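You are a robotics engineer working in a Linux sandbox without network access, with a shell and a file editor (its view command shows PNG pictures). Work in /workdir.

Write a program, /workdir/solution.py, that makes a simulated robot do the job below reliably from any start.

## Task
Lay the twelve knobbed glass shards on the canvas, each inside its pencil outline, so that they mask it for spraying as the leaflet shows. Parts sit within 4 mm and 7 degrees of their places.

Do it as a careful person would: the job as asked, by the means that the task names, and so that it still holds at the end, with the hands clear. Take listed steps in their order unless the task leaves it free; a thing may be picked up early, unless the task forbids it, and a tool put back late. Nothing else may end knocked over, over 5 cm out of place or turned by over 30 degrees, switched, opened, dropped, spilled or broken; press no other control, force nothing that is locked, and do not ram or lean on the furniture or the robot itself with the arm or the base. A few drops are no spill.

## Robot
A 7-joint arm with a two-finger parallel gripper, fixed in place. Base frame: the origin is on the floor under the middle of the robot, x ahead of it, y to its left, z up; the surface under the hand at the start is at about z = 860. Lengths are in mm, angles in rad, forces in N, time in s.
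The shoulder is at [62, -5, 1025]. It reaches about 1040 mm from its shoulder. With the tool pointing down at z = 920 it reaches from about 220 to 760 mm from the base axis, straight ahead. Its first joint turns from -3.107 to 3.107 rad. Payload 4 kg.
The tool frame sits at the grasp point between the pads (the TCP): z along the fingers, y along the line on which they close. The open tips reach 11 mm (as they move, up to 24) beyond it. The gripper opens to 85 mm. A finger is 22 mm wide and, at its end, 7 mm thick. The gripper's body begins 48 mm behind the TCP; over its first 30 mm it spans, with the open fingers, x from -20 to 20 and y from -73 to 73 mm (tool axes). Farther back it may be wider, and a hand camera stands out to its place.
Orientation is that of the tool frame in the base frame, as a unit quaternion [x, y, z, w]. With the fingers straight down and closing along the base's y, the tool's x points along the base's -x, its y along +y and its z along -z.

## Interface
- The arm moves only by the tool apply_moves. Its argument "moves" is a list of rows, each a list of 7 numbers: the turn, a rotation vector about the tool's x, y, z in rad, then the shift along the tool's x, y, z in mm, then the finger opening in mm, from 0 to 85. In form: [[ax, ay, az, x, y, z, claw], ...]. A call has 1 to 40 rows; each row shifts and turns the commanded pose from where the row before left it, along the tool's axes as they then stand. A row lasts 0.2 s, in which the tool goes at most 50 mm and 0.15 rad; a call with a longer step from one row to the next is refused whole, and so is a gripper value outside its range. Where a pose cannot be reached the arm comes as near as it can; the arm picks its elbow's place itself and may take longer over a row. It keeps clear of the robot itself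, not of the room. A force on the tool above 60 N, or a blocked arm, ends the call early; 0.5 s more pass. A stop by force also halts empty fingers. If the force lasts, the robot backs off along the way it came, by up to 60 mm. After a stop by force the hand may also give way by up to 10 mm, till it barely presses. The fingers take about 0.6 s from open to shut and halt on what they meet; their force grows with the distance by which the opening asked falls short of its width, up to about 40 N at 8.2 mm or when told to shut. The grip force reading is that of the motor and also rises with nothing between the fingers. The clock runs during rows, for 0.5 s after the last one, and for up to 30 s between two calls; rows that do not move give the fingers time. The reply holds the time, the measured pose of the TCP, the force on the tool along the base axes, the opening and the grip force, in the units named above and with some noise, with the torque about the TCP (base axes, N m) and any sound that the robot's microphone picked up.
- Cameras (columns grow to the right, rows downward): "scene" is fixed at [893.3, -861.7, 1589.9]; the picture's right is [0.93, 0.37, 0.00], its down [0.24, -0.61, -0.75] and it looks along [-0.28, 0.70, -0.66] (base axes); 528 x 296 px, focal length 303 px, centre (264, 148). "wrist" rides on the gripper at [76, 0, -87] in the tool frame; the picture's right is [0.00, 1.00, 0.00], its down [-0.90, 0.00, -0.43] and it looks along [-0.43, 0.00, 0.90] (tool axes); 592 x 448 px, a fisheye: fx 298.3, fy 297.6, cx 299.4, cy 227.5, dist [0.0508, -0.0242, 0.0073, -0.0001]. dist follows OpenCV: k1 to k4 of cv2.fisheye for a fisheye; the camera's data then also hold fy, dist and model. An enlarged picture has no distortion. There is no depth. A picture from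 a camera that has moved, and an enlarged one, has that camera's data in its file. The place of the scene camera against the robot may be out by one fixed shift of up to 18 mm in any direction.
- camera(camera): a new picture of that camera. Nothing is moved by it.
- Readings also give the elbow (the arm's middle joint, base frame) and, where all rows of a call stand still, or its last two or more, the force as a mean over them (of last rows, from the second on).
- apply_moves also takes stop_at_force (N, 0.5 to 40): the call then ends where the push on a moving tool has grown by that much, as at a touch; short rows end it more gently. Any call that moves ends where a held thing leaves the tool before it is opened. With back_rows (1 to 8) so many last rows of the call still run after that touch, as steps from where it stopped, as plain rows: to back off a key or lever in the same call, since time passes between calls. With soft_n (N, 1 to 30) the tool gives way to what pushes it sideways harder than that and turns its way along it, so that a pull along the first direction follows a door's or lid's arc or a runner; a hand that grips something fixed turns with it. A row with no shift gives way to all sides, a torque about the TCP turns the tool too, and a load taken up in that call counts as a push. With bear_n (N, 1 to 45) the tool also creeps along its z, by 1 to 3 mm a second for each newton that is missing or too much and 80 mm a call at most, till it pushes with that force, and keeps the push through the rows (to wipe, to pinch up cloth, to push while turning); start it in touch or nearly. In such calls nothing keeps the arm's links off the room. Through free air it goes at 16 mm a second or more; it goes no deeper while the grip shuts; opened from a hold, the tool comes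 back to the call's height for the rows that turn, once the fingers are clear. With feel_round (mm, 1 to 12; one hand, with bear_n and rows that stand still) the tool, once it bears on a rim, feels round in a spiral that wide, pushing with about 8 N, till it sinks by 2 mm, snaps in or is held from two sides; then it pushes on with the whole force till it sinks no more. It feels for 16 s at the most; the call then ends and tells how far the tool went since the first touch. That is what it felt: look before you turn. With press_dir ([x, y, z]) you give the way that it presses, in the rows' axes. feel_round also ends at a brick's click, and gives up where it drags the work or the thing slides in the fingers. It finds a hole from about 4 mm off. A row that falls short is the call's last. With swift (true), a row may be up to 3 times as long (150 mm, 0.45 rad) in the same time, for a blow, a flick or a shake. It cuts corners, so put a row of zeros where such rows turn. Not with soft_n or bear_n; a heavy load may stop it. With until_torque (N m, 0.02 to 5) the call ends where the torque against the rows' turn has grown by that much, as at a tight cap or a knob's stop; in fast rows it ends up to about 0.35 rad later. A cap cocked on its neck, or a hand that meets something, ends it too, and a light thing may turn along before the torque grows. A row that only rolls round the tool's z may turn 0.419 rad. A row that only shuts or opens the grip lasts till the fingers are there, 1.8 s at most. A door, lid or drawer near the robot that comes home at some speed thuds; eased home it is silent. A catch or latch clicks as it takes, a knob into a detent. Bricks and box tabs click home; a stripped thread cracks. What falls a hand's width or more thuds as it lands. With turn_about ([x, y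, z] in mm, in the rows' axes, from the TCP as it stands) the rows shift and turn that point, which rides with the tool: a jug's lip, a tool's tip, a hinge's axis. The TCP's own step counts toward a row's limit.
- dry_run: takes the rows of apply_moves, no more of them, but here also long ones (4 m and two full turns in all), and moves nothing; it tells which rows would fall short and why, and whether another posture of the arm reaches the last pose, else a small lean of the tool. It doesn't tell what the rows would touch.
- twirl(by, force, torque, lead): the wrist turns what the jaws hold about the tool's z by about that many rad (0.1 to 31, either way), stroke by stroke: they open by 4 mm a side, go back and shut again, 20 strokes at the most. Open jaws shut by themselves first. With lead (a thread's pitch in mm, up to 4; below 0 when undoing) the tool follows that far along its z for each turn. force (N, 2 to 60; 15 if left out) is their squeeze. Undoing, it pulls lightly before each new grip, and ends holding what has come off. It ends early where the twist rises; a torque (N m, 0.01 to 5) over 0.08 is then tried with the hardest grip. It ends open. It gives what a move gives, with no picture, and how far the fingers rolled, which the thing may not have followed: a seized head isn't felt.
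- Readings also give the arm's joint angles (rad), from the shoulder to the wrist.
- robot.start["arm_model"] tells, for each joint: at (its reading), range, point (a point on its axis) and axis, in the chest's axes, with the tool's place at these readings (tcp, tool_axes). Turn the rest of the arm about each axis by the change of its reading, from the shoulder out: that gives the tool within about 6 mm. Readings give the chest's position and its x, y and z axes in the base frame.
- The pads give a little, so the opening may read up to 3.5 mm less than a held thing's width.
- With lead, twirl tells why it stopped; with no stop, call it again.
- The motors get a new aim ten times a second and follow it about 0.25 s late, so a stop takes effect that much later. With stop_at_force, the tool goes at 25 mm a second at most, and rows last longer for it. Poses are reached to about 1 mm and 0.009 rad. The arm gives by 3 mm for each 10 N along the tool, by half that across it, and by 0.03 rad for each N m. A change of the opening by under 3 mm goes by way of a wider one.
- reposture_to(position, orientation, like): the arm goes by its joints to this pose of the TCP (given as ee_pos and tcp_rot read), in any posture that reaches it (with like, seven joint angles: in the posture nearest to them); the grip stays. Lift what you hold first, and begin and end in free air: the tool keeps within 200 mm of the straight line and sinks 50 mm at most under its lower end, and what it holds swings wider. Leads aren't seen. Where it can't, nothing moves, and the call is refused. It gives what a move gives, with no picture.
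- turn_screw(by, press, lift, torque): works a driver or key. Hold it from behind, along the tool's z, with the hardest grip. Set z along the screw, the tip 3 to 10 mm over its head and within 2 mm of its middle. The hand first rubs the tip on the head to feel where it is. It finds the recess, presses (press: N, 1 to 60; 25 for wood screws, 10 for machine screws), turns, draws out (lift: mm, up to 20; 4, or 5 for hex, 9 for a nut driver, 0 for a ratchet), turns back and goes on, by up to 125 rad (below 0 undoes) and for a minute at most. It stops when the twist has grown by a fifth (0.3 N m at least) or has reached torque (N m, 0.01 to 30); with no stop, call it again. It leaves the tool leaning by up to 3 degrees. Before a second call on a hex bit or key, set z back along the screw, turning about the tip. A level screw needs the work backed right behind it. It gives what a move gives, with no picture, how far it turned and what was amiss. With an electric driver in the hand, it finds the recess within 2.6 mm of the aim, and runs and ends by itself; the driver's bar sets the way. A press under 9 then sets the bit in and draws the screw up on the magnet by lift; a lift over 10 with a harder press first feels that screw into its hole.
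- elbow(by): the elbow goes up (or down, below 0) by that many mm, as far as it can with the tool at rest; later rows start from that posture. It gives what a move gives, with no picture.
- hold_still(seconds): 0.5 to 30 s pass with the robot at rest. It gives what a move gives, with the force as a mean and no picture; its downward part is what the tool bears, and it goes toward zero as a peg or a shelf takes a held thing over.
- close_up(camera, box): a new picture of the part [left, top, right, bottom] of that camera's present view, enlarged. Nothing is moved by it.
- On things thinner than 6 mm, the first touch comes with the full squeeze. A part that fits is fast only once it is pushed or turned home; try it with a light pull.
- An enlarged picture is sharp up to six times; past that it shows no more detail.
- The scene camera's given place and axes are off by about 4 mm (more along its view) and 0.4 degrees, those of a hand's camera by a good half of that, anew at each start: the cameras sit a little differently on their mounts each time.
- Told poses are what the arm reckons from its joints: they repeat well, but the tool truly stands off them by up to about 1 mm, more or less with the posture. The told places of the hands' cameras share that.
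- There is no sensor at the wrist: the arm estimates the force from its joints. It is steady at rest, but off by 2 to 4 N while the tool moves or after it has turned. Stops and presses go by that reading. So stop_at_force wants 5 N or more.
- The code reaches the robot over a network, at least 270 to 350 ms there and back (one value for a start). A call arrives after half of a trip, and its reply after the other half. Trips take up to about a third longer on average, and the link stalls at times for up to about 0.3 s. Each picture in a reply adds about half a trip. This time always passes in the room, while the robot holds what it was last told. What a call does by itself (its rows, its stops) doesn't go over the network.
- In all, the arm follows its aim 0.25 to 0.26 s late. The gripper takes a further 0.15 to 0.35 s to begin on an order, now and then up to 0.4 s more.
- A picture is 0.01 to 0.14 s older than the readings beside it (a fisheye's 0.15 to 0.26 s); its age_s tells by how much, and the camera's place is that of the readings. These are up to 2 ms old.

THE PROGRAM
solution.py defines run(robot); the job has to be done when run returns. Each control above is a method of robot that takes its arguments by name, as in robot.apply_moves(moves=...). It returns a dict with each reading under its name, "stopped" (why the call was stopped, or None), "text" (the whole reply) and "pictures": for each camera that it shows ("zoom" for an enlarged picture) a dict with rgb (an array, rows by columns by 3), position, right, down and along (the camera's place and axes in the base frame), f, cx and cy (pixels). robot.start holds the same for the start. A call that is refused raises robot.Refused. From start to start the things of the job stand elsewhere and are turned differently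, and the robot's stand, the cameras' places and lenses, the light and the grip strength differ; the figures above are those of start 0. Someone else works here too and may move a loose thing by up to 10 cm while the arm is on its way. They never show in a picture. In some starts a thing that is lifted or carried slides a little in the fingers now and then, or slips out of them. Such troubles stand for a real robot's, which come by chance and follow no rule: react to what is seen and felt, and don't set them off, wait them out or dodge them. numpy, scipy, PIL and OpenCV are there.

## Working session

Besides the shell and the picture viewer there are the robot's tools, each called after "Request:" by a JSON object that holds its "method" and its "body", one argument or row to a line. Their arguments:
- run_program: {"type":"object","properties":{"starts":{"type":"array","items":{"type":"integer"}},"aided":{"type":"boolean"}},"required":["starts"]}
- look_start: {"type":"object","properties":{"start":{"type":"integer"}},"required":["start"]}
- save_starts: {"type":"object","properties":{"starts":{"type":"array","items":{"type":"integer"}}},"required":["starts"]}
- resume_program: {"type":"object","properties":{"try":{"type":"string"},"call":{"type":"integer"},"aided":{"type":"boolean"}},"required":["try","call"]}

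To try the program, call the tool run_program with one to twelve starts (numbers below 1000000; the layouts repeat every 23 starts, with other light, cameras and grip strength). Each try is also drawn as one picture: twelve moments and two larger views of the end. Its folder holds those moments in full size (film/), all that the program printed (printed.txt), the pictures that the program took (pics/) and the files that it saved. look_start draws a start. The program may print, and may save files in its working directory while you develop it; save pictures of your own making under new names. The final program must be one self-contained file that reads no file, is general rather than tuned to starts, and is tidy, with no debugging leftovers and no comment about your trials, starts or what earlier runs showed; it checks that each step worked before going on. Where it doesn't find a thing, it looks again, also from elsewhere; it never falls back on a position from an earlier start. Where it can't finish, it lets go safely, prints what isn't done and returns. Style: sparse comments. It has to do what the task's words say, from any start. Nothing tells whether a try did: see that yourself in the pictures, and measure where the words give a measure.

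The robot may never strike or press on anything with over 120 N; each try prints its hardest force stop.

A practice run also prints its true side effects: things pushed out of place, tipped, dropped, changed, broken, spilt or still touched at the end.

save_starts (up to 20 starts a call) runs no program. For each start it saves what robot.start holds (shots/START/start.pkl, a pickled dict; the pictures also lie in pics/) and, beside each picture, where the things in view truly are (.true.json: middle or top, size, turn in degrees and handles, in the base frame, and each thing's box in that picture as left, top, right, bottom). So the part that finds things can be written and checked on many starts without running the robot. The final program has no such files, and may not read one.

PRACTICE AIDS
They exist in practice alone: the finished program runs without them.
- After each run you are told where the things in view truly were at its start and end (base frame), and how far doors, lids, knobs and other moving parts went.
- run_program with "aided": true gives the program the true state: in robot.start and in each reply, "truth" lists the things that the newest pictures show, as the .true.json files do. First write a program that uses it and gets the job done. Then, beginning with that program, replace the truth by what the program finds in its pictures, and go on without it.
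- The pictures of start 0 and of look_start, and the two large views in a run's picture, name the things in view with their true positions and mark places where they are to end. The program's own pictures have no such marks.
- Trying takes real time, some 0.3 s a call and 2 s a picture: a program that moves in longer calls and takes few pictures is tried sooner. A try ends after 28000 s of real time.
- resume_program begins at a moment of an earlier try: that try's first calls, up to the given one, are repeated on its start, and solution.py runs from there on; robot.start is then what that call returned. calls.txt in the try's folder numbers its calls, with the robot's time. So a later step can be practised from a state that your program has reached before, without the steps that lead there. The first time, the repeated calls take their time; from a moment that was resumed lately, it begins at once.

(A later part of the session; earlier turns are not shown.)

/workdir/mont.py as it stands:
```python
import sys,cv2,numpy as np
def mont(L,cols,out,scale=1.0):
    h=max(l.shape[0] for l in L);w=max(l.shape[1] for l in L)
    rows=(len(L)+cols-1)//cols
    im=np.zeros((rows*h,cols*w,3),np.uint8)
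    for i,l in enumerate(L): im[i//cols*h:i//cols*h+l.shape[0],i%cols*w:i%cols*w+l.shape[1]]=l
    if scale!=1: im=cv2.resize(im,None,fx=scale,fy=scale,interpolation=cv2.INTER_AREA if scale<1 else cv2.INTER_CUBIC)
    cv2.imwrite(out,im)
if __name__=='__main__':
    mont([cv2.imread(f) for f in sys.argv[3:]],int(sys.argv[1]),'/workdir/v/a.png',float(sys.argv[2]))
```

```bash
cd /workdir && cat src/b_vision.py
```

```text
class View:
    """A picture with its camera. `mount` corrects the told camera pose and is shared."""

    def __init__(self, picture, mount, gap=None):
        self.lens, self.mount = picture, mount
        self.told = frame(picture["position"])
        axes = np.column_stack([picture[name] for name in ("right", "down", "along")])
        self.told[:3, :3] = Rotation.from_matrix(axes).as_matrix()
        self.rgb = cv2.GaussianBlur(np.asarray(picture["rgb"], np.float32), (0, 0), 0.7)
        self.clear = np.ones(self.rgb.shape[:2], np.float32)
        if gap is not None:
            self.mask_hand(gap)
        red, green, blue = cv2.split(cv2.GaussianBlur(self.rgb, (0, 0), 0.8))
        self.grey = (red + green + blue) / 3
        tint = (green - 0.65 * red - 0.35 * blue) / (self.grey + 8)
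        warmth = (red - blue) / (self.grey + 8)
        neutral = (abs(tint) < 0.07) & (warmth < 0.4) & (self.grey > 35) & (self.grey < 240)
        if neutral.any():
            tint -= np.clip(np.median(tint[neutral]), -0.05, 0.02)
        self.green = ramp(tint, 0.05, 0.11) * ramp(green - blue, -2, 1)
        self.wood = ramp(warmth, 0.38, 0.52)
        self.knob = self.wood * ramp(-tint, 0.02, 0.06)

    def mask_hand(self, gap):
        tip, inner = tip_reach(gap), gap / 2
        boxes = [((-12.5, 12.5), (inner - 1.5, inner + 9), (tip - 45, tip + 1.5)),
                 ((-9, 9), (inner, inner + 17), (tip - 45, tip - 6)),
                 ((-20, 20), (inner - 4, inner + 28), (-50, tip - 39)),
                 ((-20, 20), (inner / 2, inner + 50), (-60, tip - 50)),
                 ((-20, 30), (0, 120), (-80, -56))]
        eye = inv(CAMERA @ self.mount)
        for box, side in product(boxes, (1, -1)):
            corners = self.image_of(placed(eye, grid(*box) * (1, side, 1)))
            hull = cv2.convexHull(np.clip(corners, -2e4, 2e4).astype(np.int32))
            cv2.fillConvexPoly(self.clear, hull, 0)

    @property
    def pose(self):
        return self.told @ self.mount

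    @property
    def eye(self):
        return origin(self.pose)

    def image_of(self, local):
        return project(self.lens, local) - 0.5

    def pixels(self, points):
        return self.image_of(placed(inv(self.pose), points))

    def sample(self, layer, points):
        at = np.clip(self.pixels(points), -9, 9999).astype(np.float32).reshape(-1, 2)
        padded = np.resize(at, (len(at) // 1024 + 1, 1024, 2))
        values = cv2.remap(layer, padded, None, cv2.INTER_LINEAR)
        tail = layer.shape[2:]
        return values.reshape(-1, *tail)[:len(at)].reshape(points.shape[:-1] + tail)

    def sees(self, points):
        return self.sample(self.clear, points) > 0.99

    def pixel_size(self, point):
        return placed(inv(self.pose), point)[2] / self.lens["f"]

    def ray(self, pixel):
        """The direction of a pixel of an enlarged picture."""
        flat = (np.add(pixel, 0.5) - (self.lens["cx"], self.lens["cy"])) / self.lens["f"]
        return turned(self.pose, unit(np.append(flat, 1)))

    def across(self, points, along, outward, reach, pixel):
        """Sample points that cross each edge point at right angles to the line of sight."""
        side = unit(np.cross(along, points - self.eye))
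        side *= np.sign(dot(side, outward))[:, None]
        offsets = span(reach, max(pixel / 2, reach / 40))
        return side, offsets, points[:, None] + offsets[:, None] * side[:, None]


def project(lens, local):
    if lens.get("dist") is None:
        scale = 1 / np.maximum(local[..., 2:], 1.0)
    else:
        radius = norm(local[..., :2], axis=-1, keepdims=True) + 1e-9
        angle = np.arctan2(radius, local[..., 2:])
        scale = angle * np.polyval([*lens["dist"][::-1], 1], angle ** 2) / radius
    focal = (lens["f"], lens.get("fy", lens["f"]))
    return local[..., :2] * scale * focal + (lens["cx"], lens["cy"])


def peaks(offsets, response, strength):
    """Where each row of `response` peaks, refined on `strength`, and how high."""
    rows = np.arange(len(response))
    best = np.clip(response.argmax(1), 1, len(offsets) - 2)
    left, top, right = (strength[rows, best + shift] for shift in (-1, 0, 1))
    fine = np.clip((right - left) / np.maximum(2 * (2 * top - left - right), 1e-6), -1, 1)
    return offsets[best] + fine * (offsets[1] - offsets[0]), response[rows, best]


def shifted(profile, by):
    return profile[:, np.clip(np.arange(profile.shape[1]) + by, 0, profile.shape[1] - 1)]


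def robust_step(slopes, gaps, scale, stiffness, pull):
    """A least-squares step that ignores outliers and is drawn towards `pull`."""
    step = np.zeros(slopes.shape[1])
    for width in (4, 2, 1, 1, 1):
        weight = 1 / (1 + ((gaps - slopes @ step) / (scale * width)) ** 2) ** 2
        step = np.linalg.solve(slopes.T * weight @ slopes + np.diag(stiffness),
                               slopes.T * weight @ gaps + stiffness * pull)
    return step


def edge_slopes(pose, points, side):
    """How a small shift and turn of `pose`, in its own axes, moves the points sideways."""
    return np.hstack([side @ pose[:3, :3], np.cross(points - origin(pose), side) @ pose[:3, :3]])


LINES = [np.vstack(part) for part in zip(*(rim(outline, 3.0, 3.0) for outline in OUTLINES))]
CLOTH_EDGE = rim(rectangle(CLOTH, -0.3), 3.0, 5.0)


def canvas_edges(view, canvas, reach):
    """Offsets of the pencil lines and the cloth's edge, where nothing covers them."""
    points, normals = (np.vstack(pair) for pair in zip(LINES, CLOTH_EDGE))
    is_line = np.arange(len(points)) < len(LINES[0])
    points, normals = placed(canvas, points), turned(canvas, normals)
    pixel = view.pixel_size(origin(canvas))
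    flank = max(0.8, 2.2 * pixel)
    side, offsets, spots = view.across(points, np.cross(Z, normals), normals, reach + flank, pixel)
    by = int(round(flank / (offsets[1] - offsets[0])))
    blue = view.sample(view.rgb, spots)[..., 2] + 10
    before, after = shifted(blue, -by), shifted(blue, by)
    dip = 1 - blue / np.minimum(before, after)
    fall = shifted(blue, -1) - shifted(blue, 1)
    drop = (1 - after / before) * fall / (fall.max(1, keepdims=True) + 1) / 3
    response = np.where(is_line[:, None], dip, drop) * (abs(offsets) <= reach)
    gaps, height = peaks(offsets, response, np.where(is_line[:, None], -blue, fall))
    bare = view.sees(spots).all(1) & (view.sample(view.green, spots).max(1) < 0.3)
    bare &= ~is_line | (view.sample(view.knob, spots).max(1) < 0.5)
    return points[bare], side[bare], np.where(height > 0.08, gaps, np.inf)[bare]


def fit_canvas(views, canvas, calibrate=False):
    """Refine the canvas's pose and, if asked, the camera's mount. Gives the pose and its support."""
    mount = views[0].mount
    stiffness = np.array([1, 1, 0.1 if calibrate else 1e5, 1e6, 1e6, 1e3] + [1] * 3 + [3e5] * 3)
    if not calibrate:
        stiffness[[3, 4]], stiffness[6:] = 1e12, 1e12
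    for _ in range(4):
        slopes, gaps = [], []
        for view in views:
            points, side, gap = canvas_edges(view, canvas, 1.5)
            slopes.append(np.hstack([edge_slopes(canvas, points, side),
                                     -edge_slopes(view.pose, points, side)]))
            gaps.append(gap)
        slopes, gaps = np.vstack(slopes), np.concatenate(gaps)
        found = np.isfinite(gaps)
        pull = np.r_[np.zeros(6), -origin(mount), -turn_of(mount)] * calibrate
        step = robust_step(slopes[found], gaps[found], 0.4, stiffness, pull)
        canvas = canvas @ frame(step[:3], step[3:6])
        if calibrate:
            mount[:] = mount @ frame(step[6:9], step[9:])
    return canvas, (abs(gaps) < 0.5).sum() / (len(gaps) + 10)


def best_match(views, layers, points, weights, middle, shifts, yaws):
    """The level pose near `middle` at which weighted points best match the views' layers."""
    best, best_score = None, -np.inf
    for yaw in yaws:
        pose = middle @ frame(turn=Z * yaw)
        spots = placed(pose, points) + shifts[:, None]
        scores = sum(view.sample(layer * view.clear, spots) @ weights
                     for view, layer in zip(views, layers)) / len(views)
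        if scores.max() > best_score:
            best, best_score = frame(shifts[scores.argmax()]) @ pose, scores.max()
    return best, best_score


def contrast(inside, outside):
    """Points, and weights that give the mean inside less the mean outside."""
    weights = np.r_[np.full(len(inside), 1 / len(inside)), np.full(len(outside), -1 / len(outside))]
    return np.vstack([inside, outside]), weights


def find_frame(view, middle, half):
    """The canvas's wooden frame, roughly and up to a half turn."""
    rings = [rim(rectangle(CLOTH, grow), 28.0, 8.0)[0] for grow in (9, -14, 32)]
    model = contrast(rings[0], np.vstack(rings[1:]))
    pose, score = frame(middle), 0
    for reach, step, swing, yaw_step in ((half, 10, 1.5, 0.1), (14, 2, 0.1, 0.02)):
        layer = cv2.GaussianBlur(view.wood, (0, 0), 4 / view.pixel_size(origin(pose)))
        shifts = grid(span(min(reach, 250), step), span(reach, step), [0])
        pose, score = best_match([view], [layer], *model, pose, shifts, span(swing, yaw_step))
    return pose if score > 0.3 else None


def match_lines(view, canvas, reach, flips=(0,)):
    """Shift a rough canvas pose until its pattern lies on the pencil lines."""
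    pixel = view.pixel_size(origin(canvas))
    paper = cv2.morphologyEx(view.grey, cv2.MORPH_CLOSE, np.ones((9, 9)))
    ink = np.clip(1 - view.grey / (paper + 1), 0, 0.15) * (1 - view.wood)
    points = LINES[0][::3]
    swings = np.concatenate([flip + span(0.04, 0.02) for flip in flips])
    for blur, half, step, yaws in ((2.0, reach, 1.5, swings), (0.8, 2, 0.5, span(0.015, 0.005))):
        layer = cv2.GaussianBlur(ink, (0, 0), blur / pixel)
        shifts = grid(span(half, step), span(half, step), span(6 * step, 2 * step))
        canvas, _ = best_match([view], [layer], points, np.ones(len(points)), canvas, shifts, yaws)
    return canvas


def find_leaflet(views, middle):
    """The pose of the leaflet's lower edge, x pointing out of its face, from its green panels."""
    def on_sheet(grow):
        flat = np.vstack([rim(rectangle(((b - a) / 2, (d - c) / 2), grow), 22.0)[0][:, :2]
                          + ((a + b) / 2, (c + d) / 2) for a, b, c, d in LEAFLET_PANELS])
        return flat[:, :1] * Y + flat[:, 1:] * unit(np.insert(LEAFLET_TOP, 1, 0))

    model = contrast(on_sheet(-7), on_sheet(9))
    pose, score = frame(middle), 0
    for blur, reach, step, yaws in ((3, 400, 12, span(0.6, 0.1)), (1.5, 16, 2, span(0.1, 0.02))):
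        layers = [cv2.GaussianBlur(view.green, (0, 0), blur) for view in views]
        shifts = grid(span(min(reach, 250), step), span(reach, step), [0])
        pose, score = best_match(views, layers, *model, pose, shifts, yaws)
    return pose if score > 0.2 else None


def can_scores(views, feet):
    """How well upright cylinders standing at `feet` are outlined in the views."""
    heights = np.linspace(15, 120, 8)[:, None] * Z
    total, count = np.zeros(len(feet)), np.zeros(len(feet))
    for view in views:
        light = np.log(view.grey + 15)
        side = unit(np.cross(Z, feet - view.eye))[:, None]
        step = norm(feet - view.eye, axis=1)[:, None, None] / view.lens["f"] * 2
        edges, seen = [], True
        for way in (side, -side):
            wall = feet[:, None] + heights + way * (CAN_R - 1)
            jump = view.sample(light, wall + way * step) - view.sample(light, wall - way * step)
            edges.append(ramp(abs(jump), 0.04, 0.25).mean(1))
            seen &= view.sees(wall + way * step).all(1)
        total += np.minimum(*edges) * seen
        count += seen
    return total / (count + 1)


def find_cans(views, middle):
    feet = middle + grid(span(350, 4), span(760, 4), [0])
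    scores = can_scores(views, feet)
    cans = []
    while scores.max() > 0.5:
        cans.append(feet[scores.argmax()])
        scores[norm(feet - cans[-1], axis=1) < 2 * CAN_R] = 0
    return cans


def find_knobs(view, height):
    """Rays to the middles of the knobs in an enlarged picture."""
    mask = cv2.morphologyEx((view.knob * view.clear > 0.5).astype(np.uint8), cv2.MORPH_CLOSE,
                            np.ones((3, 3), np.uint8))
    mask = cv2.morphologyEx(mask, cv2.MORPH_OPEN, np.ones((5, 5), np.uint8))
    _, _, stats, middles = cv2.connectedComponentsWithStats(mask)
    rays = []
    for stat, middle in zip(stats[1:], middles[1:]):
        ray = view.ray(middle)
        if ray[2] > -0.3:
            continue
        point = view.eye + ray * (height - view.eye[2]) / ray[2]
        area = stat[cv2.CC_STAT_AREA] * view.pixel_size(point) ** 2 * (ray @ view.pose[:3, 2])
        around = point + np.vstack([circle(24) * 12, circle(24) * 18])
        if 100 < area < 750 and view.sample(view.green, around).mean() > 0.08:
            rays.append(ray)
    return rays


def behind_knob(points, eye):
    """Which points, in the shard's frame, the knob hides from the eye."""
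    sight = unit(eye - points)
    to_axis = np.linspace(2, KNOB_H, 7)[:, None, None] * Z - points
    ahead = np.maximum(dot(to_axis, sight), 0)
    return (norm(to_axis - ahead[..., None] * sight, axis=-1) < KNOB_R + 1.2).any(0)


def silhouette(shape, eye):
    """Points on a shard's silhouette with tangents, normals and a mark on those of the glass."""
    points, normals = shape.points, shape.normals
    points = points - np.outer((dot(normals, eye - points) > 0) == (eye[2] > 0), Z * GLASS)
    shown = ~behind_knob(points, eye)
    ring = circle(24)
    caps = ring * KNOB_R + np.outer((ring @ eye > KNOB_R) != (eye[2] > KNOB_H / 2), Z * KNOB_H)
    flank = unit(np.cross(Z, eye)) * np.repeat([1, -1], 5)[:, None]
    walls = flank * KNOB_R + np.outer(np.tile(np.linspace(2, KNOB_H - 2, 5), 2), Z)
    normals = np.vstack([normals[shown], ring, flank])
    along = np.cross(Z, normals)
    along[-len(walls):] = Z
    points = np.vstack([points[shown], caps, walls])
    return points, along, normals, np.arange(len(points)) < shown.sum()


def shard_edges(view, shape, pose, reach):
    points, along, normals, is_glass = silhouette(shape, placed(inv(pose), view.eye))
    points = placed(pose, points)
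    pixel = view.pixel_size(origin(pose))
    flank = max(0.6, 2.5 * pixel)
    side, offsets, spots = view.across(points, turned(pose, along), turned(pose, normals),
                                       reach + flank, pixel)
    by = max(1, int(round(flank / (offsets[1] - offsets[0]))))
    own = np.where(is_glass[:, None], view.sample(view.green, spots), view.sample(view.knob, spots))
    colour = view.sample(view.rgb, spots)
    change = unit(shifted(colour, by) - shifted(colour, -by))
    slope = np.maximum(dot(shifted(colour, 1) - shifted(colour, -1), change), 0)
    border = ramp(shifted(own, -by) - shifted(own, by), 0.3, 0.8) * (abs(offsets) <= reach)
    gaps, height = peaks(offsets, border * slope, slope)
    seen = view.sees(points - side * flank) & view.sees(points + side * flank)
    seen &= view.sees(points + side * (gaps + flank)[:, None])
    return points[seen], side[seen], np.where(height > 0.3, gaps, np.inf)[seen], is_glass[seen]


FREE = np.array([1e-3, 1e-3, 1e-2, 3, 3, 0.1])
RESTING = np.array([1e-3, 1e-3, 0.1, 100, 100, 0.1])
STEADY = np.array([0.05, 0.05, 0.5, 300, 300, 10])


def fit_shard(views, kind, start, stiffness, reaches=(4, 2.5, 1.5, 1)):
    """Refine a shard's pose on its edges. Gives the pose and the share of edges that agree."""
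    pose = start
    for reach in reaches:
        parts = [shard_edges(view, SHAPES[kind], pose, reach) for view in views]
        points, side, gaps, is_glass = (np.concatenate(part) for part in zip(*parts))
        found = np.isfinite(gaps)
        if found.sum() < 12:
            return start, 0.0
        slopes, back = edge_slopes(pose, points, side), inv(pose) @ start
        step = robust_step(slopes[found], gaps[found], reach / 3, stiffness,
                           np.r_[origin(back), turn_of(back)])
        pose = pose @ frame(step[:3], step[3:])
    agree = np.exp(-((gaps - slopes @ step) / 0.5) ** 2)
    knob = agree[~is_glass].sum() / ((~is_glass).sum() + 1)
    return pose, agree[is_glass].sum() / (is_glass.sum() + 3) * (0.75 + 0.25 * knob)


def stances(tilts):
    """Orientations of a shard: all ways round, at these tilts in every direction."""
    leans = np.vstack([circle(max(1, int(28 * np.sin(tilt)))) * tilt for tilt in tilts])
    spins = frame(turn=np.outer(np.arange(60) * np.pi / 30, Z))
    return (frame(turn=leans)[:, None] @ spins).reshape(-1, 4, 4)


def identify(views, knob, kinds, turns, stiffness):
    """For each kind, the best pose and support of a shard whose knob's middle is at `knob`."""
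    poses = frame(knob) @ turns @ frame(-KNOB)
    layers = [(view.green - 0.5) * view.clear * (1 - view.knob) for view in views]
    guesses = []
    for kind in kinds:
        points, weights = contrast(SHAPES[kind].inside, SHAPES[kind].outside)
        spots = placed(poses, points)
        scores = sum(view.sample(layer, spots) @ weights for view, layer in zip(views, layers))
        for _ in range(3):
            best = scores.argmax()
            guesses.append((scores[best], kind, best))
            scores[(turns[:, :3, :3] * turns[best, :3, :3]).sum((1, 2)) > 2.7] = -np.inf
    fits = {}
    for _, kind, best in sorted(guesses, reverse=True)[:12]:
        fit = fit_shard(views, kind, poses[best], stiffness)
        if kind not in fits or fit[1] > fits[kind][1]:
            fits[kind] = fit
    return fits
```

```bash
cd /workdir && cat src/c_plan.py && cat src/dev.py && cat off.py
```

```text
def hand_balls(gap):
    """The hand as balls (x, y, z, radius) in the tool's frame."""
    tip, inner = tip_reach(gap), gap / 2
    finger = np.vstack([grid([-7.5, 0, 7.5], [inner + 4], [tip - 4, tip - 12, tip - 20], [4.5]),
                        grid([-3, 3], [inner + 8], [tip - 15], [6]),
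                        grid([-3, 3], [inner + 9], [tip - 30], [9]),
                        grid([-8, 8], [inner + 12], [tip - 50], [14]),
                        [(0, inner + 32, tip - 60, 17), (0, 50, -68, 25), (55, 25, -160, 30)]])
    body = [(0, 0, -78, 38), (0, 0, -115, 43), (76, 0, -100, 27), (50, 0, -125, 28)]
    wrist = grid([0], [0], [-160, -200, -240, -280, -315], [49])
    return np.vstack([finger, finger * (1, -1, 1, 1), body, wrist])


def pointing(yaw, pitch):
    """The tool pointing down, its x along `yaw`, then pitched so that the camera rises."""
    return frame(turn=np.multiply.outer(yaw, Z)) @ DOWN @ frame(turn=np.multiply.outer(pitch, Y))


def grips(pitches):
    """Tool poses in a shard's frame that pinch its knob with the tips just off the glass."""
    yaw, pitch = grid(np.arange(36) * np.pi / 18, pitches).T
    crossing = 15.0
    tip_height = 2.5 + 11 * abs(np.sin(pitch))
    back = tip_reach(2 * KNOB_R) - (crossing - tip_height) / np.cos(pitch)
    return frame(Z * crossing) @ pointing(yaw, pitch) @ frame(-np.outer(back, Z)), pitch


def outside(*excesses):
    """Signed distance to a solid, from the distances beyond its bounds along each axis."""
    excesses = np.array(np.broadcast_arrays(*excesses))
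    return norm(np.maximum(excesses, 0), axis=0) + np.minimum(excesses.max(0), 0)


class Room:
    """What the arm can reach and what it must keep off."""

    TIGHT, AMPLE = 4.0, 22.0

    def __init__(self, start):
        model = start["arm_model"]
        joints = np.array(model["point"], float)
        self.shoulder = np.add(start["chest position"], (*joints[0, :2], joints[1, 2]))
        chain = np.array([joints[1], joints[3], joints[5], model["tcp"]])
        self.upper, self.fore, self.hand = norm(np.diff(chain, axis=0), axis=1)
        self.table = TABLE_Z
        self.canvas = self.leaflet = None
        self.cans = []
        self.random = np.random.default_rng(0)

    def bearing(self, points):
        return np.arctan2(points[..., 1] - self.shoulder[1], points[..., 0] - self.shoulder[0])

    def posture(self, tools):
        """Elbow (at its highest), wrist, wrist roll and slack to the joints' ends."""
        wrist = origin(tools) - tools[:, :3, 2] * self.hand
        stretch = norm(wrist - self.shoulder, axis=1)
        way = unit(wrist - self.shoulder)
        ahead = (self.upper ** 2 - self.fore ** 2 + stretch ** 2) / (2 * stretch)
        rise = np.sqrt(np.maximum(self.upper ** 2 - ahead ** 2, 0))
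        elbow = self.shoulder + way * ahead[:, None] + unit(Z - way * way[:, 2:]) * rise[:, None]
        forearm = unit(wrist - elbow)
        hinge = unit(np.cross(forearm, tools[:, :3, 2]))
        bend = np.arccos(np.clip(dot(forearm, tools[:, :3, 2]), -1, 1))
        roll = np.arctan2(dot(hinge, tools[:, :3, 0]), -dot(hinge, tools[:, :3, 1]))
        slack = np.min([2 * (self.upper + self.fore - 6 - stretch), stretch - 280,
                        250 * (2.02 - bend), 150 * (bend - 0.2), 100 * (2.85 - abs(roll)),
                        60 * dot(hinge, unit(np.cross(Z, way)))], axis=0)
        return elbow, wrist, roll, slack

    def to_leaflet(self, points):
        x, y, z = np.moveaxis(placed(inv(self.leaflet), points), -1, 0)
        side = np.stack([x, z], -1)
        corners = np.array([(0, 0), LEAFLET_TOP, (-LEAFLET_DEEP, 0)])
        near, within = np.inf, True
        for a, b in zip(corners, corners[1:]):
            share = np.clip((side - a) @ (b - a) / dot(b - a, b - a), 0, 1)
            near = np.minimum(near, norm(side - a - share[..., None] * (b - a), axis=-1))
            within &= (side - a) @ (b[1] - a[1], a[0] - b[0]) < 0
        return outside(np.where(within, -near, near), abs(y) - LEAFLET_HALF)

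    def to_tall(self, points):
        distance = np.full(points.shape[:-1], np.inf)
        if self.leaflet is not None:
            distance = self.to_leaflet(points)
        for foot in self.cans:
            off = points - foot
            can = outside(norm(off[..., :2], axis=-1) - CAN_R - 3, off[..., 2] - CAN_H)
            distance = np.minimum(distance, can)
        return distance

    def to_low(self, points, shards):
        distance = points[..., 2] - self.table
        if self.canvas is not None:
            x, y, z = np.moveaxis(placed(inv(self.canvas), points), -1, 0)
            distance = np.minimum(distance, outside(abs(x) - FRAME[0], abs(y) - FRAME[1], z))
        low = points[..., 2] < self.table + 120
        for pose in shards:
            x, y, z = placed(inv(pose), points[low]).T
            knob = outside(np.hypot(x, y) - KNOB_R, abs(z - KNOB_H / 2) - KNOB_H / 2)
            distance[low] = np.minimum(distance[low], knob)
        return distance

    def clearance(self, tools, gap, shards, load=None):
        """The least room at each tool pose; a mm beside low things counts as four."""
        elbow, wrist, _, slack = self.posture(tools)
        shares = np.linspace(0.2, 1, 17)[:, None]
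        arm = np.hstack([self.shoulder + (elbow - self.shoulder)[:, None] * shares,
                         elbow[:, None] + (wrist - elbow)[:, None] * shares[::2]])
        balls = hand_balls(gap)
        if load is not None:
            balls = np.vstack([balls, np.c_[load, np.zeros(len(load))]])
        hand, radii = placed(tools, balls[:, :3]), balls[:, 3]
        return np.min([slack, self.to_tall(arm).min(1) - 48, (self.to_tall(hand) - radii).min(1),
                       4 * (self.to_low(hand, shards) - radii).min(1)], axis=0)

    def cost(self, tools, clearance):
        """How awkward each tool pose is; infinite where there is no room."""
        squeeze = 1 - ramp(clearance, self.TIGHT, self.AMPLE)
        roll = self.posture(tools)[2]
        return np.where(clearance < self.TIGHT, np.inf, 3 * squeeze ** 2 + 0.1 * roll ** 2)

    def coordinates(self, tool):
        """A tool pose as place, lean, and yaw from its bearing: these blend without a wrap."""
        axis = np.cross(-Z, tool[:3, 2])
        lean = unit(axis) * np.arctan2(norm(axis), -tool[2, 2])
        yaw = yaw_of(frame(turn=-Z * self.bearing(origin(tool))) @ frame(turn=-lean) @ tool)
        return np.r_[origin(tool), lean, yaw]

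    def poses(self, coordinates):
        yaw = coordinates[:, 6] + self.bearing(coordinates)
        return frame(coordinates[:, :3], coordinates[:, 3:6]) @ pointing(yaw, 0 * yaw)

    def detours(self, a, b):
        up, out = np.eye(7)[2], np.eye(7)[0]
        yield []
        for lift, swing in product((0, 30, 70, 130, 220), (0, 1, 2)):
            top = max(a[2], b[2]) + lift
            over = [end + up * (top - end[2]) for end in (a, b)]
            front = max(a[0], b[0], self.shoulder[0] + 400 + 60 * swing)
            around = [end + out * (front - end[0]) for end in over] if swing else []
            yield over[:1] + around + over[1:]
        for _ in range(150):
            ends = [a + up * self.random.uniform(0, 60), b + up * self.random.uniform(0, 60)]
            middle = a + (b - a) * self.random.random(7) + up * self.random.uniform(0, 200)
            yield [ends[0], middle + self.random.normal(0, (90, 90, 0, 0.2, 0.2, 0, 0.5)), ends[1]]

    def route(self, start, goal, gap, shards, load=None):
        """Way points from `start` to `goal` with room all along, or None."""
        ends = self.clearance(np.array([start, goal]), gap, shards, load).min()
        a, b = self.coordinates(start), self.coordinates(goal)
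        best, most = None, min(self.TIGHT, ends) - 2
        for detour in self.detours(a, b):
            stops = np.array([a, *detour, b])
            trail = np.vstack([np.linspace(p, q, steps(p, q, 7, 0.07) + 1)
                               for p, q in zip(stops, stops[1:])])
            room = self.clearance(self.poses(trail), gap, shards, load).min()
            if room > most:
                best, most = stops[1:], room
            if room >= min(self.AMPLE, ends) - 2:
                break
        return None if best is None else self.poses(best)


def steps(a, b, length, angle):
    turn = norm(b[3:6] - a[3:6]) + abs(b[6] - a[6])
    return int(max(norm(b[:3] - a[:3]) / length, turn / angle)) + 1


# ---- development wrapper ----
_run = run


def run(robot):
    import pickle, sys, traceback, time
    np.set_printoptions(precision=1, suppress=True, linewidth=200)
    out = open('dev.txt', 'w'); log = []; G = globals(); state = {'n': 0, 'pic': 0, 'job': None}
    def say(*a): print('[%d]' % state['n'], *a, file=out, flush=True)
    class Spy:
        Refused = robot.Refused
        start = robot.start
        def __getattr__(self, name):
            def call(**kw):
                r = getattr(robot, name)(**kw); state['n'] += 1
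                e = {k: v for k, v in r.items() if k != 'pictures'}
                e['pictures'] = {c: {k: v for k, v in p.items() if k != 'rgb'} for c, p in r['pictures'].items()}
                for c, p in r['pictures'].items():
                    p['id'] = e['pictures'][c]['id'] = state['pic']; state['pic'] += 1
                log.append((name, kw, e))
                if 'ee_pos' in r:
                    extra = [(k, r[k]) for k in r if 'reach' in k or 'sound' in k or 'hear' in k]
                    job = state['job']; room = ''
                    if job and job.room.leaflet is not None:
                        R = job.room; room = 'arm %.0f dz %.0f' % (R.to_leaflet(np.linspace(R.shoulder, r['elbow'], 40)).min() - 48, r['elbow'][2] - R.posture(frame(r['ee_pos'], Rotation.from_quat(r['tcp_rot']).as_rotvec())[None])[0][0, 2])
                    say('  ', name, len(kw.get('moves', [])), 't', r['time'], r['ee_pos'], 'F', r['force'], 'gap', r['finger_gap'], room, 'j', np.round(r['joint angles'], 2).tolist(), ('STOP ' + str(r['stopped'])) if r['stopped'] else '', extra or '')
                return r
            return call
    def P(p): return '%s tilt %.1f yaw %.1f' % (origin(p), np.degrees(tilt_of(p)), np.degrees(yaw_of(p)))
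    depth = [0]; fits = []
    def wrap(name, show):
        f = G[name]
        def g(*a, **k):
            depth[0] += 1; t = time.process_time()
            try: r = f(*a, **k)
            finally: depth[0] -= 1
            if not depth[0]:
                vs = a[0] if isinstance(a[0], list) else [a[0]]
                ids = [v.lens.get('id') for v in vs]
                say(name, 'pics', ids, show(a, r), '%.1fs' % (time.process_time() - t))
                fits.append((name, ids, [x for x in a[1:] if getattr(x, 'size', 0) < 2000], r))
            return r
        G[name] = g
    wrap('fit_shard', lambda a, r: 'kind %d %s s=%.2f moved %.1f' % (a[1], P(r[0]), r[1], apart(a[2], r[0])[0]))
    wrap('identify', lambda a, r: [(k, round(float(r[k][1]), 2), P(r[k][0]) if not i else '') for i, k in enumerate(sorted(r, key=lambda k: -r[k][1])[:2])])
    wrap('fit_canvas', lambda a, r: '%s s=%.2f mount %s %s' % (P(r[0]), r[1], origin(a[0][0].mount), turn_of(a[0][0].mount) * 1000))
    for n in ('find_frame', 'find_leaflet', 'match_lines'): wrap(n, lambda a, r: r if r is None else P(r))
    wrap('find_cans', lambda a, r: np.array(r).tolist())
    def wrapm(name):
        f = getattr(Job, name)
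        def g(self, *a, **k):
            state['job'] = self
            say('>', name, *[('kind %d %s' % (x.kind, P(x.pose)) if isinstance(x, Shard) else x) for x in a if isinstance(x, (Shard, int))])
            try: r = f(self, *a, **k)
            except Retry as e: say('RETRY', name, e); raise
            if name == 'plan': say('plan ->', None if r is None else 'pitch %.2f goal %s' % (np.pi - tilt_of(r[0]), P(r[1])))
            return r
        setattr(Job, name, g)
    for n in ('do', 'survey', 'examine', 'lay', 'plan', 'parking', 'pick', 'put', 'let_go', 'inspect'): wrapm(n)
    if 'hook' in G: G['hook'](say)
    try:
        _run(Spy())
    except Exception:
        traceback.print_exc(file=out); print(traceback.format_exc()[-600:])
    job = state['job']
    try:
        m = {s.kind: np.round(job.misfit(s.kind, s.pose, job.home(s.kind)), 1).tolist() for s in job.shards}
        say('END', sorted(m.items()))
    except Exception: pass
    pickle.dump({'log': log, 'fits': fits, 'mount': job.mount, 'canvas': job.room.canvas, 'leaflet': job.room.leaflet, 'start': robot.start}, open('log.pkl', 'wb'))
    out.close()
import pickle,glob,os,time,sys
from core import *
from mont import mont
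np.set_printoptions(precision=1,suppress=True,linewidth=170)
def P(p): return '%s tilt %.1f yaw %.1f' % (origin(p), np.degrees(tilt_of(p)), np.degrees(yaw_of(p)))
class Run:
    def __init__(s,name):
        s.dir=glob.glob('/workdir/runs/%s*'%name)[0]; d=pickle.load(open(s.dir+'/log.pkl','rb')); s.__dict__.update(d)
        files=sorted([f for f in glob.glob(s.dir+'/pics/*.png') if not os.path.basename(f).startswith('000')],key=lambda f:int(os.path.basename(f).split('_')[0]))
        s.pics=[];last=s.start
        for n,(name,kw,e) in enumerate(s.log):
            if 'ee_pos' in e: last=e
            for c,p in e['pictures'].items(): s.pics.append((p,last,n+1,c))
        s.files=files
    def rgb(s,i):
        p=s.pics[i][0]
        return cv2.imdecode(p['png'],1) if 'png' in p else cv2.imread(s.files[i])[...,::-1]
    def view(s,i):
        p,last,n,c=s.pics[i]
        return View({**p,'rgb':s.rgb(i)},s.mount,last['finger_gap'])
    def tool(s,e): return frame(e['ee_pos'],Rotation.from_quat(e['tcp_rot']).as_rotvec())
```

```bash
cd /workdir && cat src/d_job.py
```

```text
class Retry(Exception):
    pass


@dataclass(eq=False)
class Shard:
    kind: int
    pose: np.ndarray
    support: dict
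    sure: bool = False


class Hand:
    """Moves the tool and takes pictures."""

    def __init__(self, robot):
        self.robot = robot
        self.reading = robot.start
        self.room = Room(robot.start)
        self.fisheye = robot.start["pictures"]["wrist"]
        self.mount = np.eye(4)
        self.claw = WIDE
        self.shards = []
        self.held = self.hold = None

    @property
    def tool(self):
        return frame(self.reading["ee_pos"], Rotation.from_quat(self.reading["tcp_rot"]).as_rotvec())

    @property
    def gap(self):
        return self.reading["finger_gap"]

    def lying(self, but=None):
        return [shard.pose for shard in self.shards if shard not in (but, self.held)]

    def has_knob(self):
        return 2 * KNOB_R - 5 < self.gap < 2 * KNOB_R + 4

    def send(self, rows, **options):
        """Run rows; tells whether they ran to their end."""
        rows = [[*map(float, row), self.claw] for row in rows]
        for first in range(0, len(rows), 40):
            self.reading = self.robot.apply_moves(moves=rows[first:first + 40], **options)
            if self.held:
                self.held.pose = self.tool @ self.hold
                self.check_hold()
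            if self.reading["stopped"]:
                return False
        return True

    def check_hold(self):
        stopped = self.reading["stopped"]
        if stopped and self.has_knob():
            self.reading = {**self.robot.hold_still(seconds=0.5), "stopped": stopped}
        if not self.has_knob():
            self.held.pose[2, 3] = self.ground(origin(self.held.pose)) + GLASS
            self.held.sure, self.held = False, None
            raise Retry("the shard slipped out of the fingers")

    def move(self, stops, stride=28.0, **options):
        """Go in straight, eased legs through the poses."""
        trail = [self.tool]
        for stop in stops:
            a, b = self.room.coordinates(trail[-1]), self.room.coordinates(stop)
            count = steps(a, b, stride, 0.1)
            while True:
                share = np.linspace(0, 1, count + 1)
                share -= 0.35 * np.sin(2 * np.pi * share) / (2 * np.pi)
                leg = self.room.poses(a + share[:, None] * (b - a))
                if norm(turn_of(inv(leg[:-1]) @ leg[1:]), axis=1).max() < 0.145:
                    break
                count += 1
            trail.extend(leg[1:])
        trail = np.array(trail + trail[-1:])
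        hops = inv(trail[:-1]) @ trail[1:]
        return self.send(np.hstack([turn_of(hops), origin(hops)]).round(5), **options)

    def set_claw(self, opening):
        if opening != self.claw:
            self.claw = opening
            self.send(np.zeros((2, 6)))

    def travel(self, goal):
        load = placed(self.hold, SHAPES[self.held.kind].underside) if self.held else None
        gap = max(self.gap, self.claw)
        stops = self.room.route(self.tool, goal, gap, self.lying(), load)
        if stops is None:
            raise Retry("no free way")
        if not self.move(stops):
            raise Retry(f"stopped on the way: {self.reading['stopped']}")
        distance, angle = apart(self.tool, goal)
        if distance > 6 or angle > 0.06:
            raise Retry("the arm fell short")

    def ground(self, point):
        """About how high a shard rests at this place."""
        on_canvas = (abs(placed(inv(self.room.canvas), point)[:2]) < FRAME).all()
        return self.room.table + (CANVAS_H if on_canvas else BOARD_H - 1)

    def wide_view(self):
        return View(self.robot.camera(camera="wrist")["pictures"]["wrist"], self.mount, self.gap)

    def zoom(self, point, half):
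        """An enlarged picture of `half` mm around the point."""
        local = placed(inv(self.tool @ CAMERA @ self.mount), point)
        size = np.array(self.fisheye["rgb"].shape[1::-1])
        middle = np.clip(project(self.fisheye, local), 0, size)
        reach = 0.92 * self.fisheye["f"] * np.arctan(half / norm(local))
        box = np.clip([middle - reach, middle + reach], 0, size).astype(int).ravel().tolist()
        picture = self.robot.close_up(camera="wrist", box=box)["pictures"]["zoom"]
        return View(picture, self.mount, self.gap)

    def facing(self, point, distance, yaws, pitches):
        """Tool poses whose camera sees the point from this far, clear of the fingers."""
        sight = unit(np.array([0, -0.2, 1.0])) * distance
        tools = pointing(self.room.bearing(point) + np.array(yaws), np.array(pitches))
        return frame(point) @ tools @ frame(-placed(CAMERA, sight))

    def look(self, point, half, distance, unlike=()):
        """Go and take a picture from above, or from another side than the views in `unlike`."""
        yaws, pitches = grid(span(2.4, 0.3), np.arange(-0.3, 0.95, 0.13)).T
        tools = np.vstack([self.facing(point, distance + more, yaws, pitches) for more in (0, 60)])
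        sights = placed(tools, origin(CAMERA)[None])[:, 0] - point
        room = self.room.clearance(tools, self.claw, self.lying())
        cost = self.room.cost(tools, room - 8) + 0.005 * norm(sights, axis=1)
        cost += 2 * np.arccos(unit(sights)[:, 2].clip(-1, 1))
        cost += 0.3 * norm(turn_of(inv(self.tool) @ tools), axis=1)
        for view in unlike:
            parallax = np.arccos((unit(sights) @ unit(view.eye - point)).clip(-1, 1))
            cost += 8 * np.maximum(0.4 - parallax, 0)
        if not np.isfinite(cost.min()):
            raise Retry("no place to look from")
        self.travel(tools[cost.argmin()])
        return self.zoom(point, half)


class Job(Hand):
    GRIPS, PITCHES = grips([0, 0.15, 0.3, 0.42, 0.54, 0.62, 0.7, 0.78, 0.86, -0.15, -0.3])
    HOVER = KNOB_H + GLASS + 8
    LIKELY, CERTAIN = 0.3, 0.5

    def do(self):
        self.unwind()
        self.find_station()
        self.survey(0)
        for _ in range(4):
            for kind in KINDS:
                self.lay(kind)
            self.inspect()
            if not self.missing():
                break

    def unwind(self):
        """Rise over all that stands on the table and bring the wrist to mid-range."""
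        high = raised(self.tool, max(0, TABLE_Z + 335 - self.tool[2, 3]))
        roll = self.reading["joint angles"][6]
        count = int(abs(roll) / 0.25) + 1
        if not (self.move([high]) and self.send([(0, 0, roll / count, 0, 0, 0)] * count)):
            raise GiveUp("the arm is blocked")

    def find_station(self):
        """Find the canvas and the leaflet from high up."""
        room = self.room
        for bearing in (-0.1, 0.3, -0.5, 0.7, -0.9):
            way = np.array([np.cos(bearing), np.sin(bearing), 0])
            below = np.append(room.shoulder[:2], TABLE_Z)
            self.travel(frame(below + way * 420 + Z * 335) @ pointing(bearing, 0.2))
            view = self.wide_view()
            self.wide_views = [view]
            if room.leaflet is None:
                room.leaflet = find_leaflet([view], below + way * 400)
            rough = find_frame(view, below + way * 500 + Z * CANVAS_H, 320)
            if rough is not None and room.leaflet is not None and self.calibrate(rough):
                return
        raise GiveUp("the canvas and its leaflet were not found")

    def calibrate(self, rough):
        """Measure the canvas and the camera's mount together, from several sides."""
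        yaws, pitches = (0, 0, 1.5, 1.5, -1.5, -1.5), (0.5, -0.1, -0.1, 0.5, 0.5, -0.1)
        views, seen = [], []
        self.mount[:] = np.eye(4)
        tools = self.facing(origin(rough), 250, yaws, pitches)
        for tool in tools[self.room.clearance(tools, self.claw, []) > 12]:
            self.travel(tool)
            views.append(self.zoom(origin(rough), 135))
            rough = match_lines(views[-1], rough, 12, (0,) if seen else (0, np.pi))
            seen.append(origin(rough))
        if len(views) < 3:
            return False
        slopes = np.vstack([np.hstack([np.eye(3), -view.told[:3, :3]]) for view in views])
        step = robust_step(slopes, (seen - origin(rough)).ravel(), 2.0,
                           np.array([0, 0, 0, 0.02, 0.02, 0.02]), np.zeros(6))
        self.mount[:] = frame(step[3:])
        canvas, _ = fit_canvas(views, frame(step[:3]) @ rough, calibrate=True)
        canvas, support = fit_canvas(views, canvas, calibrate=True)
        if support > 0.6:
            self.room.canvas, self.room.table = canvas, canvas[2, 3] - CANVAS_H
        return support > 0.6

    def survey(self, attempt):
        """Look over the table all round the canvas; each attempt looks from elsewhere."""
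        self.claw = WIDE
        spots = np.array([(-160, -340, 0), (60, -320, 0), (110, 0, 0), (80, 290, 0),
                          (-20, 450, 0), (-160, 340, 0)]) - Z * CANVAS_H
        views = []
        for spot in placed(self.room.canvas, spots + circle(3)[attempt % 3] * 90 * (attempt > 0)):
            try:
                views.append(self.look(spot, 205, 385))
            except Retry:
                continue
            self.wide_views.append(self.wide_view())
        self.room.cans = find_cans(self.wide_views[-7:], origin(self.room.canvas) - Z * CANVAS_H)
        for view in views:
            self.take_stock(view)

    def knobs_in(self, view, height):
        """Rays to the knobs in a view, less those printed on the leaflet."""
        rays = find_knobs(view, height + GLASS + KNOB_H / 2)
        along = np.arange(0, 500, 5)[:, None]
        return [ray for ray in rays if self.room.to_leaflet(
            view.eye + ray * np.minimum(along, (height + 10 - view.eye[2]) / ray[2])).min() > 0]

    def off_ray(self, shard, view, ray):
        return norm(np.cross(placed(shard.pose, KNOB) - view.eye, ray))

    def take_stock(self, view):
        """Note the shards in a view that are not yet known."""
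        for ray in self.knobs_in(view, self.room.table + BOARD_H):
            if any(self.off_ray(shard, view, ray) < 12 for shard in self.shards):
                continue
            knob = view.eye + ray * (self.room.canvas[2, 3] - view.eye[2]) / ray[2]
            knob += ray * (self.ground(knob) + GLASS + KNOB_H / 2 - knob[2]) / ray[2]
            fits = identify([view], knob, KINDS, stances([0]), RESTING)
            kind = max(fits, key=lambda k: fits[k][1])
            self.shards.append(Shard(kind, fits[kind][0], {k: fit[1] for k, fit in fits.items()}))

    def examine(self, shard):
        """Look closely at a shard; if it is gone, forget it and look around."""
        self.claw = OPEN
        knob = placed(shard.pose, KNOB)
        half = SHAPES[shard.kind].radius + 25
        views, sights = [], []
        for _ in range(4):
            view = self.look(knob, half, 190, views)
            if shard.sure and not views and self.confirm(shard, view):
                return
            views.append(view)
            others = [other for other in self.shards if other is not shard]
            rays = [ray for ray in self.knobs_in(view, shard.pose[2, 3] - GLASS)
                    if self.off_ray(shard, view, ray) < min(
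                        [35] + [self.off_ray(other, view, ray) for other in others])]
            if rays:
                sights.append((view.eye, min(rays, key=lambda r: self.off_ray(shard, view, r))))
            elif not sights:
                break
            if len(sights) < 2:
                continue
            knob = crossing(sights, knob)
            for tilts in ([0], [0.3, 0.55, 0.8]):
                fits = identify(views, knob, KINDS, stances(tilts), FREE)
                kind = max(fits, key=lambda k: fits[k][1])
                if fits[kind][1] > self.CERTAIN:
                    for other in others:
                        other.sure &= other.kind != kind
                    shard.kind, shard.pose, shard.sure = kind, fits[kind][0], True
                    return
        self.shards.remove(shard)
        self.take_stock(self.look(knob, 170, 330))

    def confirm(self, shard, view):
        """Update a known shard from one view, if it still lies about where it was."""
        pose, support = fit_shard([view], shard.kind, shard.pose, STEADY)
        shard.sure = support > self.LIKELY
        if shard.sure:
            shard.pose = pose
        return shard.sure

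    def locate(self, kind):
        """The shard of this kind, freshly seen."""
        surveys = 0
        for _ in range(25):
            options = [shard for shard in self.shards if shard.kind == kind or not shard.sure]
            if options:
                shard = max(options, key=lambda s: (s.sure, s.kind == kind, s.support.get(kind, 0)))
                self.examine(shard)
                if shard in self.shards and shard.kind == kind:
                    return shard
            elif surveys < 3:
                surveys += 1
                self.survey(surveys)
            else:
                break
        return None

    def home(self, kind):
        return self.room.canvas @ SHAPES[kind].home

    def misfit(self, kind, pose, goal):
        """How far the worst corner is from its place, sideways and in height."""
        corners = np.c_[SHAPES[kind].corners, np.zeros(len(SHAPES[kind].corners))]
        off = placed(pose, corners) - placed(goal, corners)
        return norm(off[:, :2], axis=1).max(), abs(off[:, 2]).max()

    def is_home(self, shard):
        sideways, height = self.misfit(shard.kind, shard.pose, self.home(shard.kind))
        return shard.sure and sideways < 2.0 and height < 2.5

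    def missing(self):
        done = {shard.kind for shard in self.shards if self.is_home(shard)}
        return [kind for kind in KINDS if kind not in done]

    def lay(self, kind):
        for _ in range(10):
            if kind not in self.missing():
                return
            try:
                shard = self.locate(kind)
                if shard is None or self.is_home(shard):
                    return
                plan = self.plan(shard, [self.home(kind)]) or self.plan(shard, self.parking(shard))
                if plan is None:
                    return
                self.pick(shard, plan[0])
                self.put(plan[1])
                self.examine(shard)
            except Retry as trouble:
                print(f"Shard {kind + 1}: {trouble}; trying again.")
                self.let_go()

    def plan(self, shard, goals):
        """The handiest grip and goal for moving the shard, or None."""
        room, others = self.room, self.lying(shard)

        def cost(tools, gap, rise):
            least = [room.clearance(raised(tools, up), gap, others) for up in (0, rise / 2, rise)]
            return room.cost(tools, np.min(least, axis=0))

        taking = cost(shard.pose @ self.GRIPS, OPEN, self.lift(shard)) + 1.5 * abs(self.PITCHES)
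        able = np.isfinite(taking)
        if not able.any() or not len(goals):
            return None
        costs = np.array([taking[able] + cost(goal @ self.GRIPS[able], LOOSE, self.HOVER)
                          + norm(origin(goal) - origin(shard.pose)) / 400 for goal in goals])
        goal, grip = np.unravel_index(costs.argmin(), costs.shape)
        return (self.GRIPS[able][grip], goals[goal]) if np.isfinite(costs.min()) else None

    def parking(self, shard):
        """Free, level places where the shard can be put down for a new grip."""
        room, radius = self.room, SHAPES[shard.kind].radius
        side = np.sign(placed(inv(room.canvas), origin(shard.pose))[1])
        middle = placed(room.canvas, np.array([0, side * 290, BOARD_H - CANVAS_H]))
        self.claw = WIDE
        view = self.look(middle, 200, 350)
        self.take_stock(view)
        spots = middle + grid(span(150, 10), span(150, 10), [0])
        goals = (frame(spots)[:, None] @ frame(turn=np.outer(np.arange(12) * np.pi / 6, Z)))
        goals = goals.reshape(-1, 4, 4)
        shape = SHAPES[shard.kind]
        under = placed(goals, np.vstack([shape.underside + Z * GLASS,
                                         (shape.points + 7 * shape.normals)[::2]]))
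        own = norm(under[..., :2] - shard.pose[:2, 3], axis=-1).min(1) < 3
        dark = view.sample(view.grey, under) < 0.55 * np.percentile(view.grey, 90)
        busy = np.maximum(view.sample(view.green, under), view.sample(view.wood, under)) > 0.6
        free = view.sees(under).all(1) & (busy.sum(1) == 0) & (dark.mean(1) > 0.93) & ~own
        free &= norm(origin(goals) - origin(shard.pose), axis=1) > radius
        goals = raised(goals[free], GLASS)
        reach = norm(origin(goals)[:, :2] - room.shoulder[:2], axis=1)
        goals = goals[np.argsort(np.maximum(reach, 600) + room.random.uniform(0, 30, len(goals)))]
        return goals[:40]

    def lift(self, shard):
        """How far to lift a shard so that it passes over the knobs around it."""
        lowest = placed(shard.pose, SHAPES[shard.kind].underside)[:, 2].min()
        return max(self.ground(origin(shard.pose)) + self.HOVER + 4 - lowest, 20)

    def pick(self, shard, grip):
        self.claw = OPEN
        self.travel(shard.pose @ raised(grip, 30))
        view = self.zoom(origin(shard.pose), SHAPES[shard.kind].radius + 15)
        if not self.confirm(shard, view):
            raise Retry("the shard is not where it was")
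        if not self.move([shard.pose @ raised(grip, 20), shard.pose @ grip], 5, stop_at_force=10):
            shard.sure = False
            raise Retry("the fingers met something")
        self.set_claw(SHUT)
        if not self.has_knob():
            shard.sure = False
            raise Retry("the fingers missed the knob")
        self.held, self.hold = shard, inv(self.tool) @ shard.pose
        self.hold[1, 3] = 0
        self.source = shard.pose
        if not self.move([raised(self.tool, self.lift(shard))], 12):
            raise Retry("stopped while lifting")

    def sight_held(self):
        """See how the shard sits in the fingers."""
        shard = self.held
        view = self.zoom(origin(shard.pose), SHAPES[shard.kind].radius + 15)
        fit = fit_shard([view], shard.kind, shard.pose, RESTING)
        if fit[1] < self.CERTAIN:
            turns = frame(turn=turn_of(shard.pose)) @ stances([0, 0.25])
            fits = identify([view], placed(shard.pose, KNOB), [shard.kind], turns, RESTING)
            fit = max(fit, fits[shard.kind], key=lambda f: f[1])
        if fit[1] > self.LIKELY:
            shard.pose, self.hold = fit[0], inv(self.tool) @ fit[0]
        return view

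    def put(self, goal):
        shard = self.held
        self.travel(raised(goal, self.HOVER) @ inv(self.hold))
        self.sight_held()
        self.move([raised(goal, up) @ inv(self.hold) for up in (self.HOVER - 3, GLASS + 3)], 8)
        self.sight_held()
        for attempt in range(4):
            self.move([raised(goal, up) @ inv(self.hold) for up in (GLASS + 2, -0.7)], 2,
                      stop_at_force=8)
            self.sight_held()
            if self.misfit(shard.kind, shard.pose, goal)[0] < 1.0 + 0.25 * attempt:
                break
            self.move([raised(self.tool, GLASS + 2)])
        self.release()

    def release(self):
        self.held = None
        self.set_claw(LOOSE)
        self.move([raised(self.tool, 30)], 10)

    def let_go(self):
        """Put back what is held and draw the open hand up."""
        if self.held:
            try:
                self.put(self.source)
                return
            except Retry:
                pass
        if self.held:
            try:
                self.move([raised(self.tool, self.room.table - self.held.pose[2, 3])], 5,
                          stop_at_force=8)
            except Retry:
                pass
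        self.release()

    def inspect(self):
        """Check every laid shard once more."""
        self.claw = WIDE
        laid = [shard for shard in self.shards if self.is_home(shard)]
        for side in (-1, 1):
            view = self.look(placed(self.room.canvas, Y * side * 55), 110, 260)
            for shard in laid:
                if SHAPES[shard.kind].home[1, 3] * side > 0:
                    self.confirm(shard, view)


def crossing(sights, near):
    """The point closest to all lines of sight."""
    across = [np.eye(3) - np.outer(ray, ray) for _, ray in sights]
    pull = sum(plane @ eye for plane, (eye, _) in zip(across, sights))
    return np.linalg.solve(sum(across) + 0.002 * np.eye(3), pull + 0.002 * near)


def run(robot):
    job = Job(robot)
    try:
        job.do()
    except (GiveUp, Retry, robot.Refused) as trouble:
        print(f"Stopping: {trouble}.")
        job.let_go()
    missing = job.missing()
    if missing:
        print("Not laid (numbered in the leaflet's order):", [kind + 1 for kind in missing])
    else:
        print("All twelve shards lie inside their outlines.")
```

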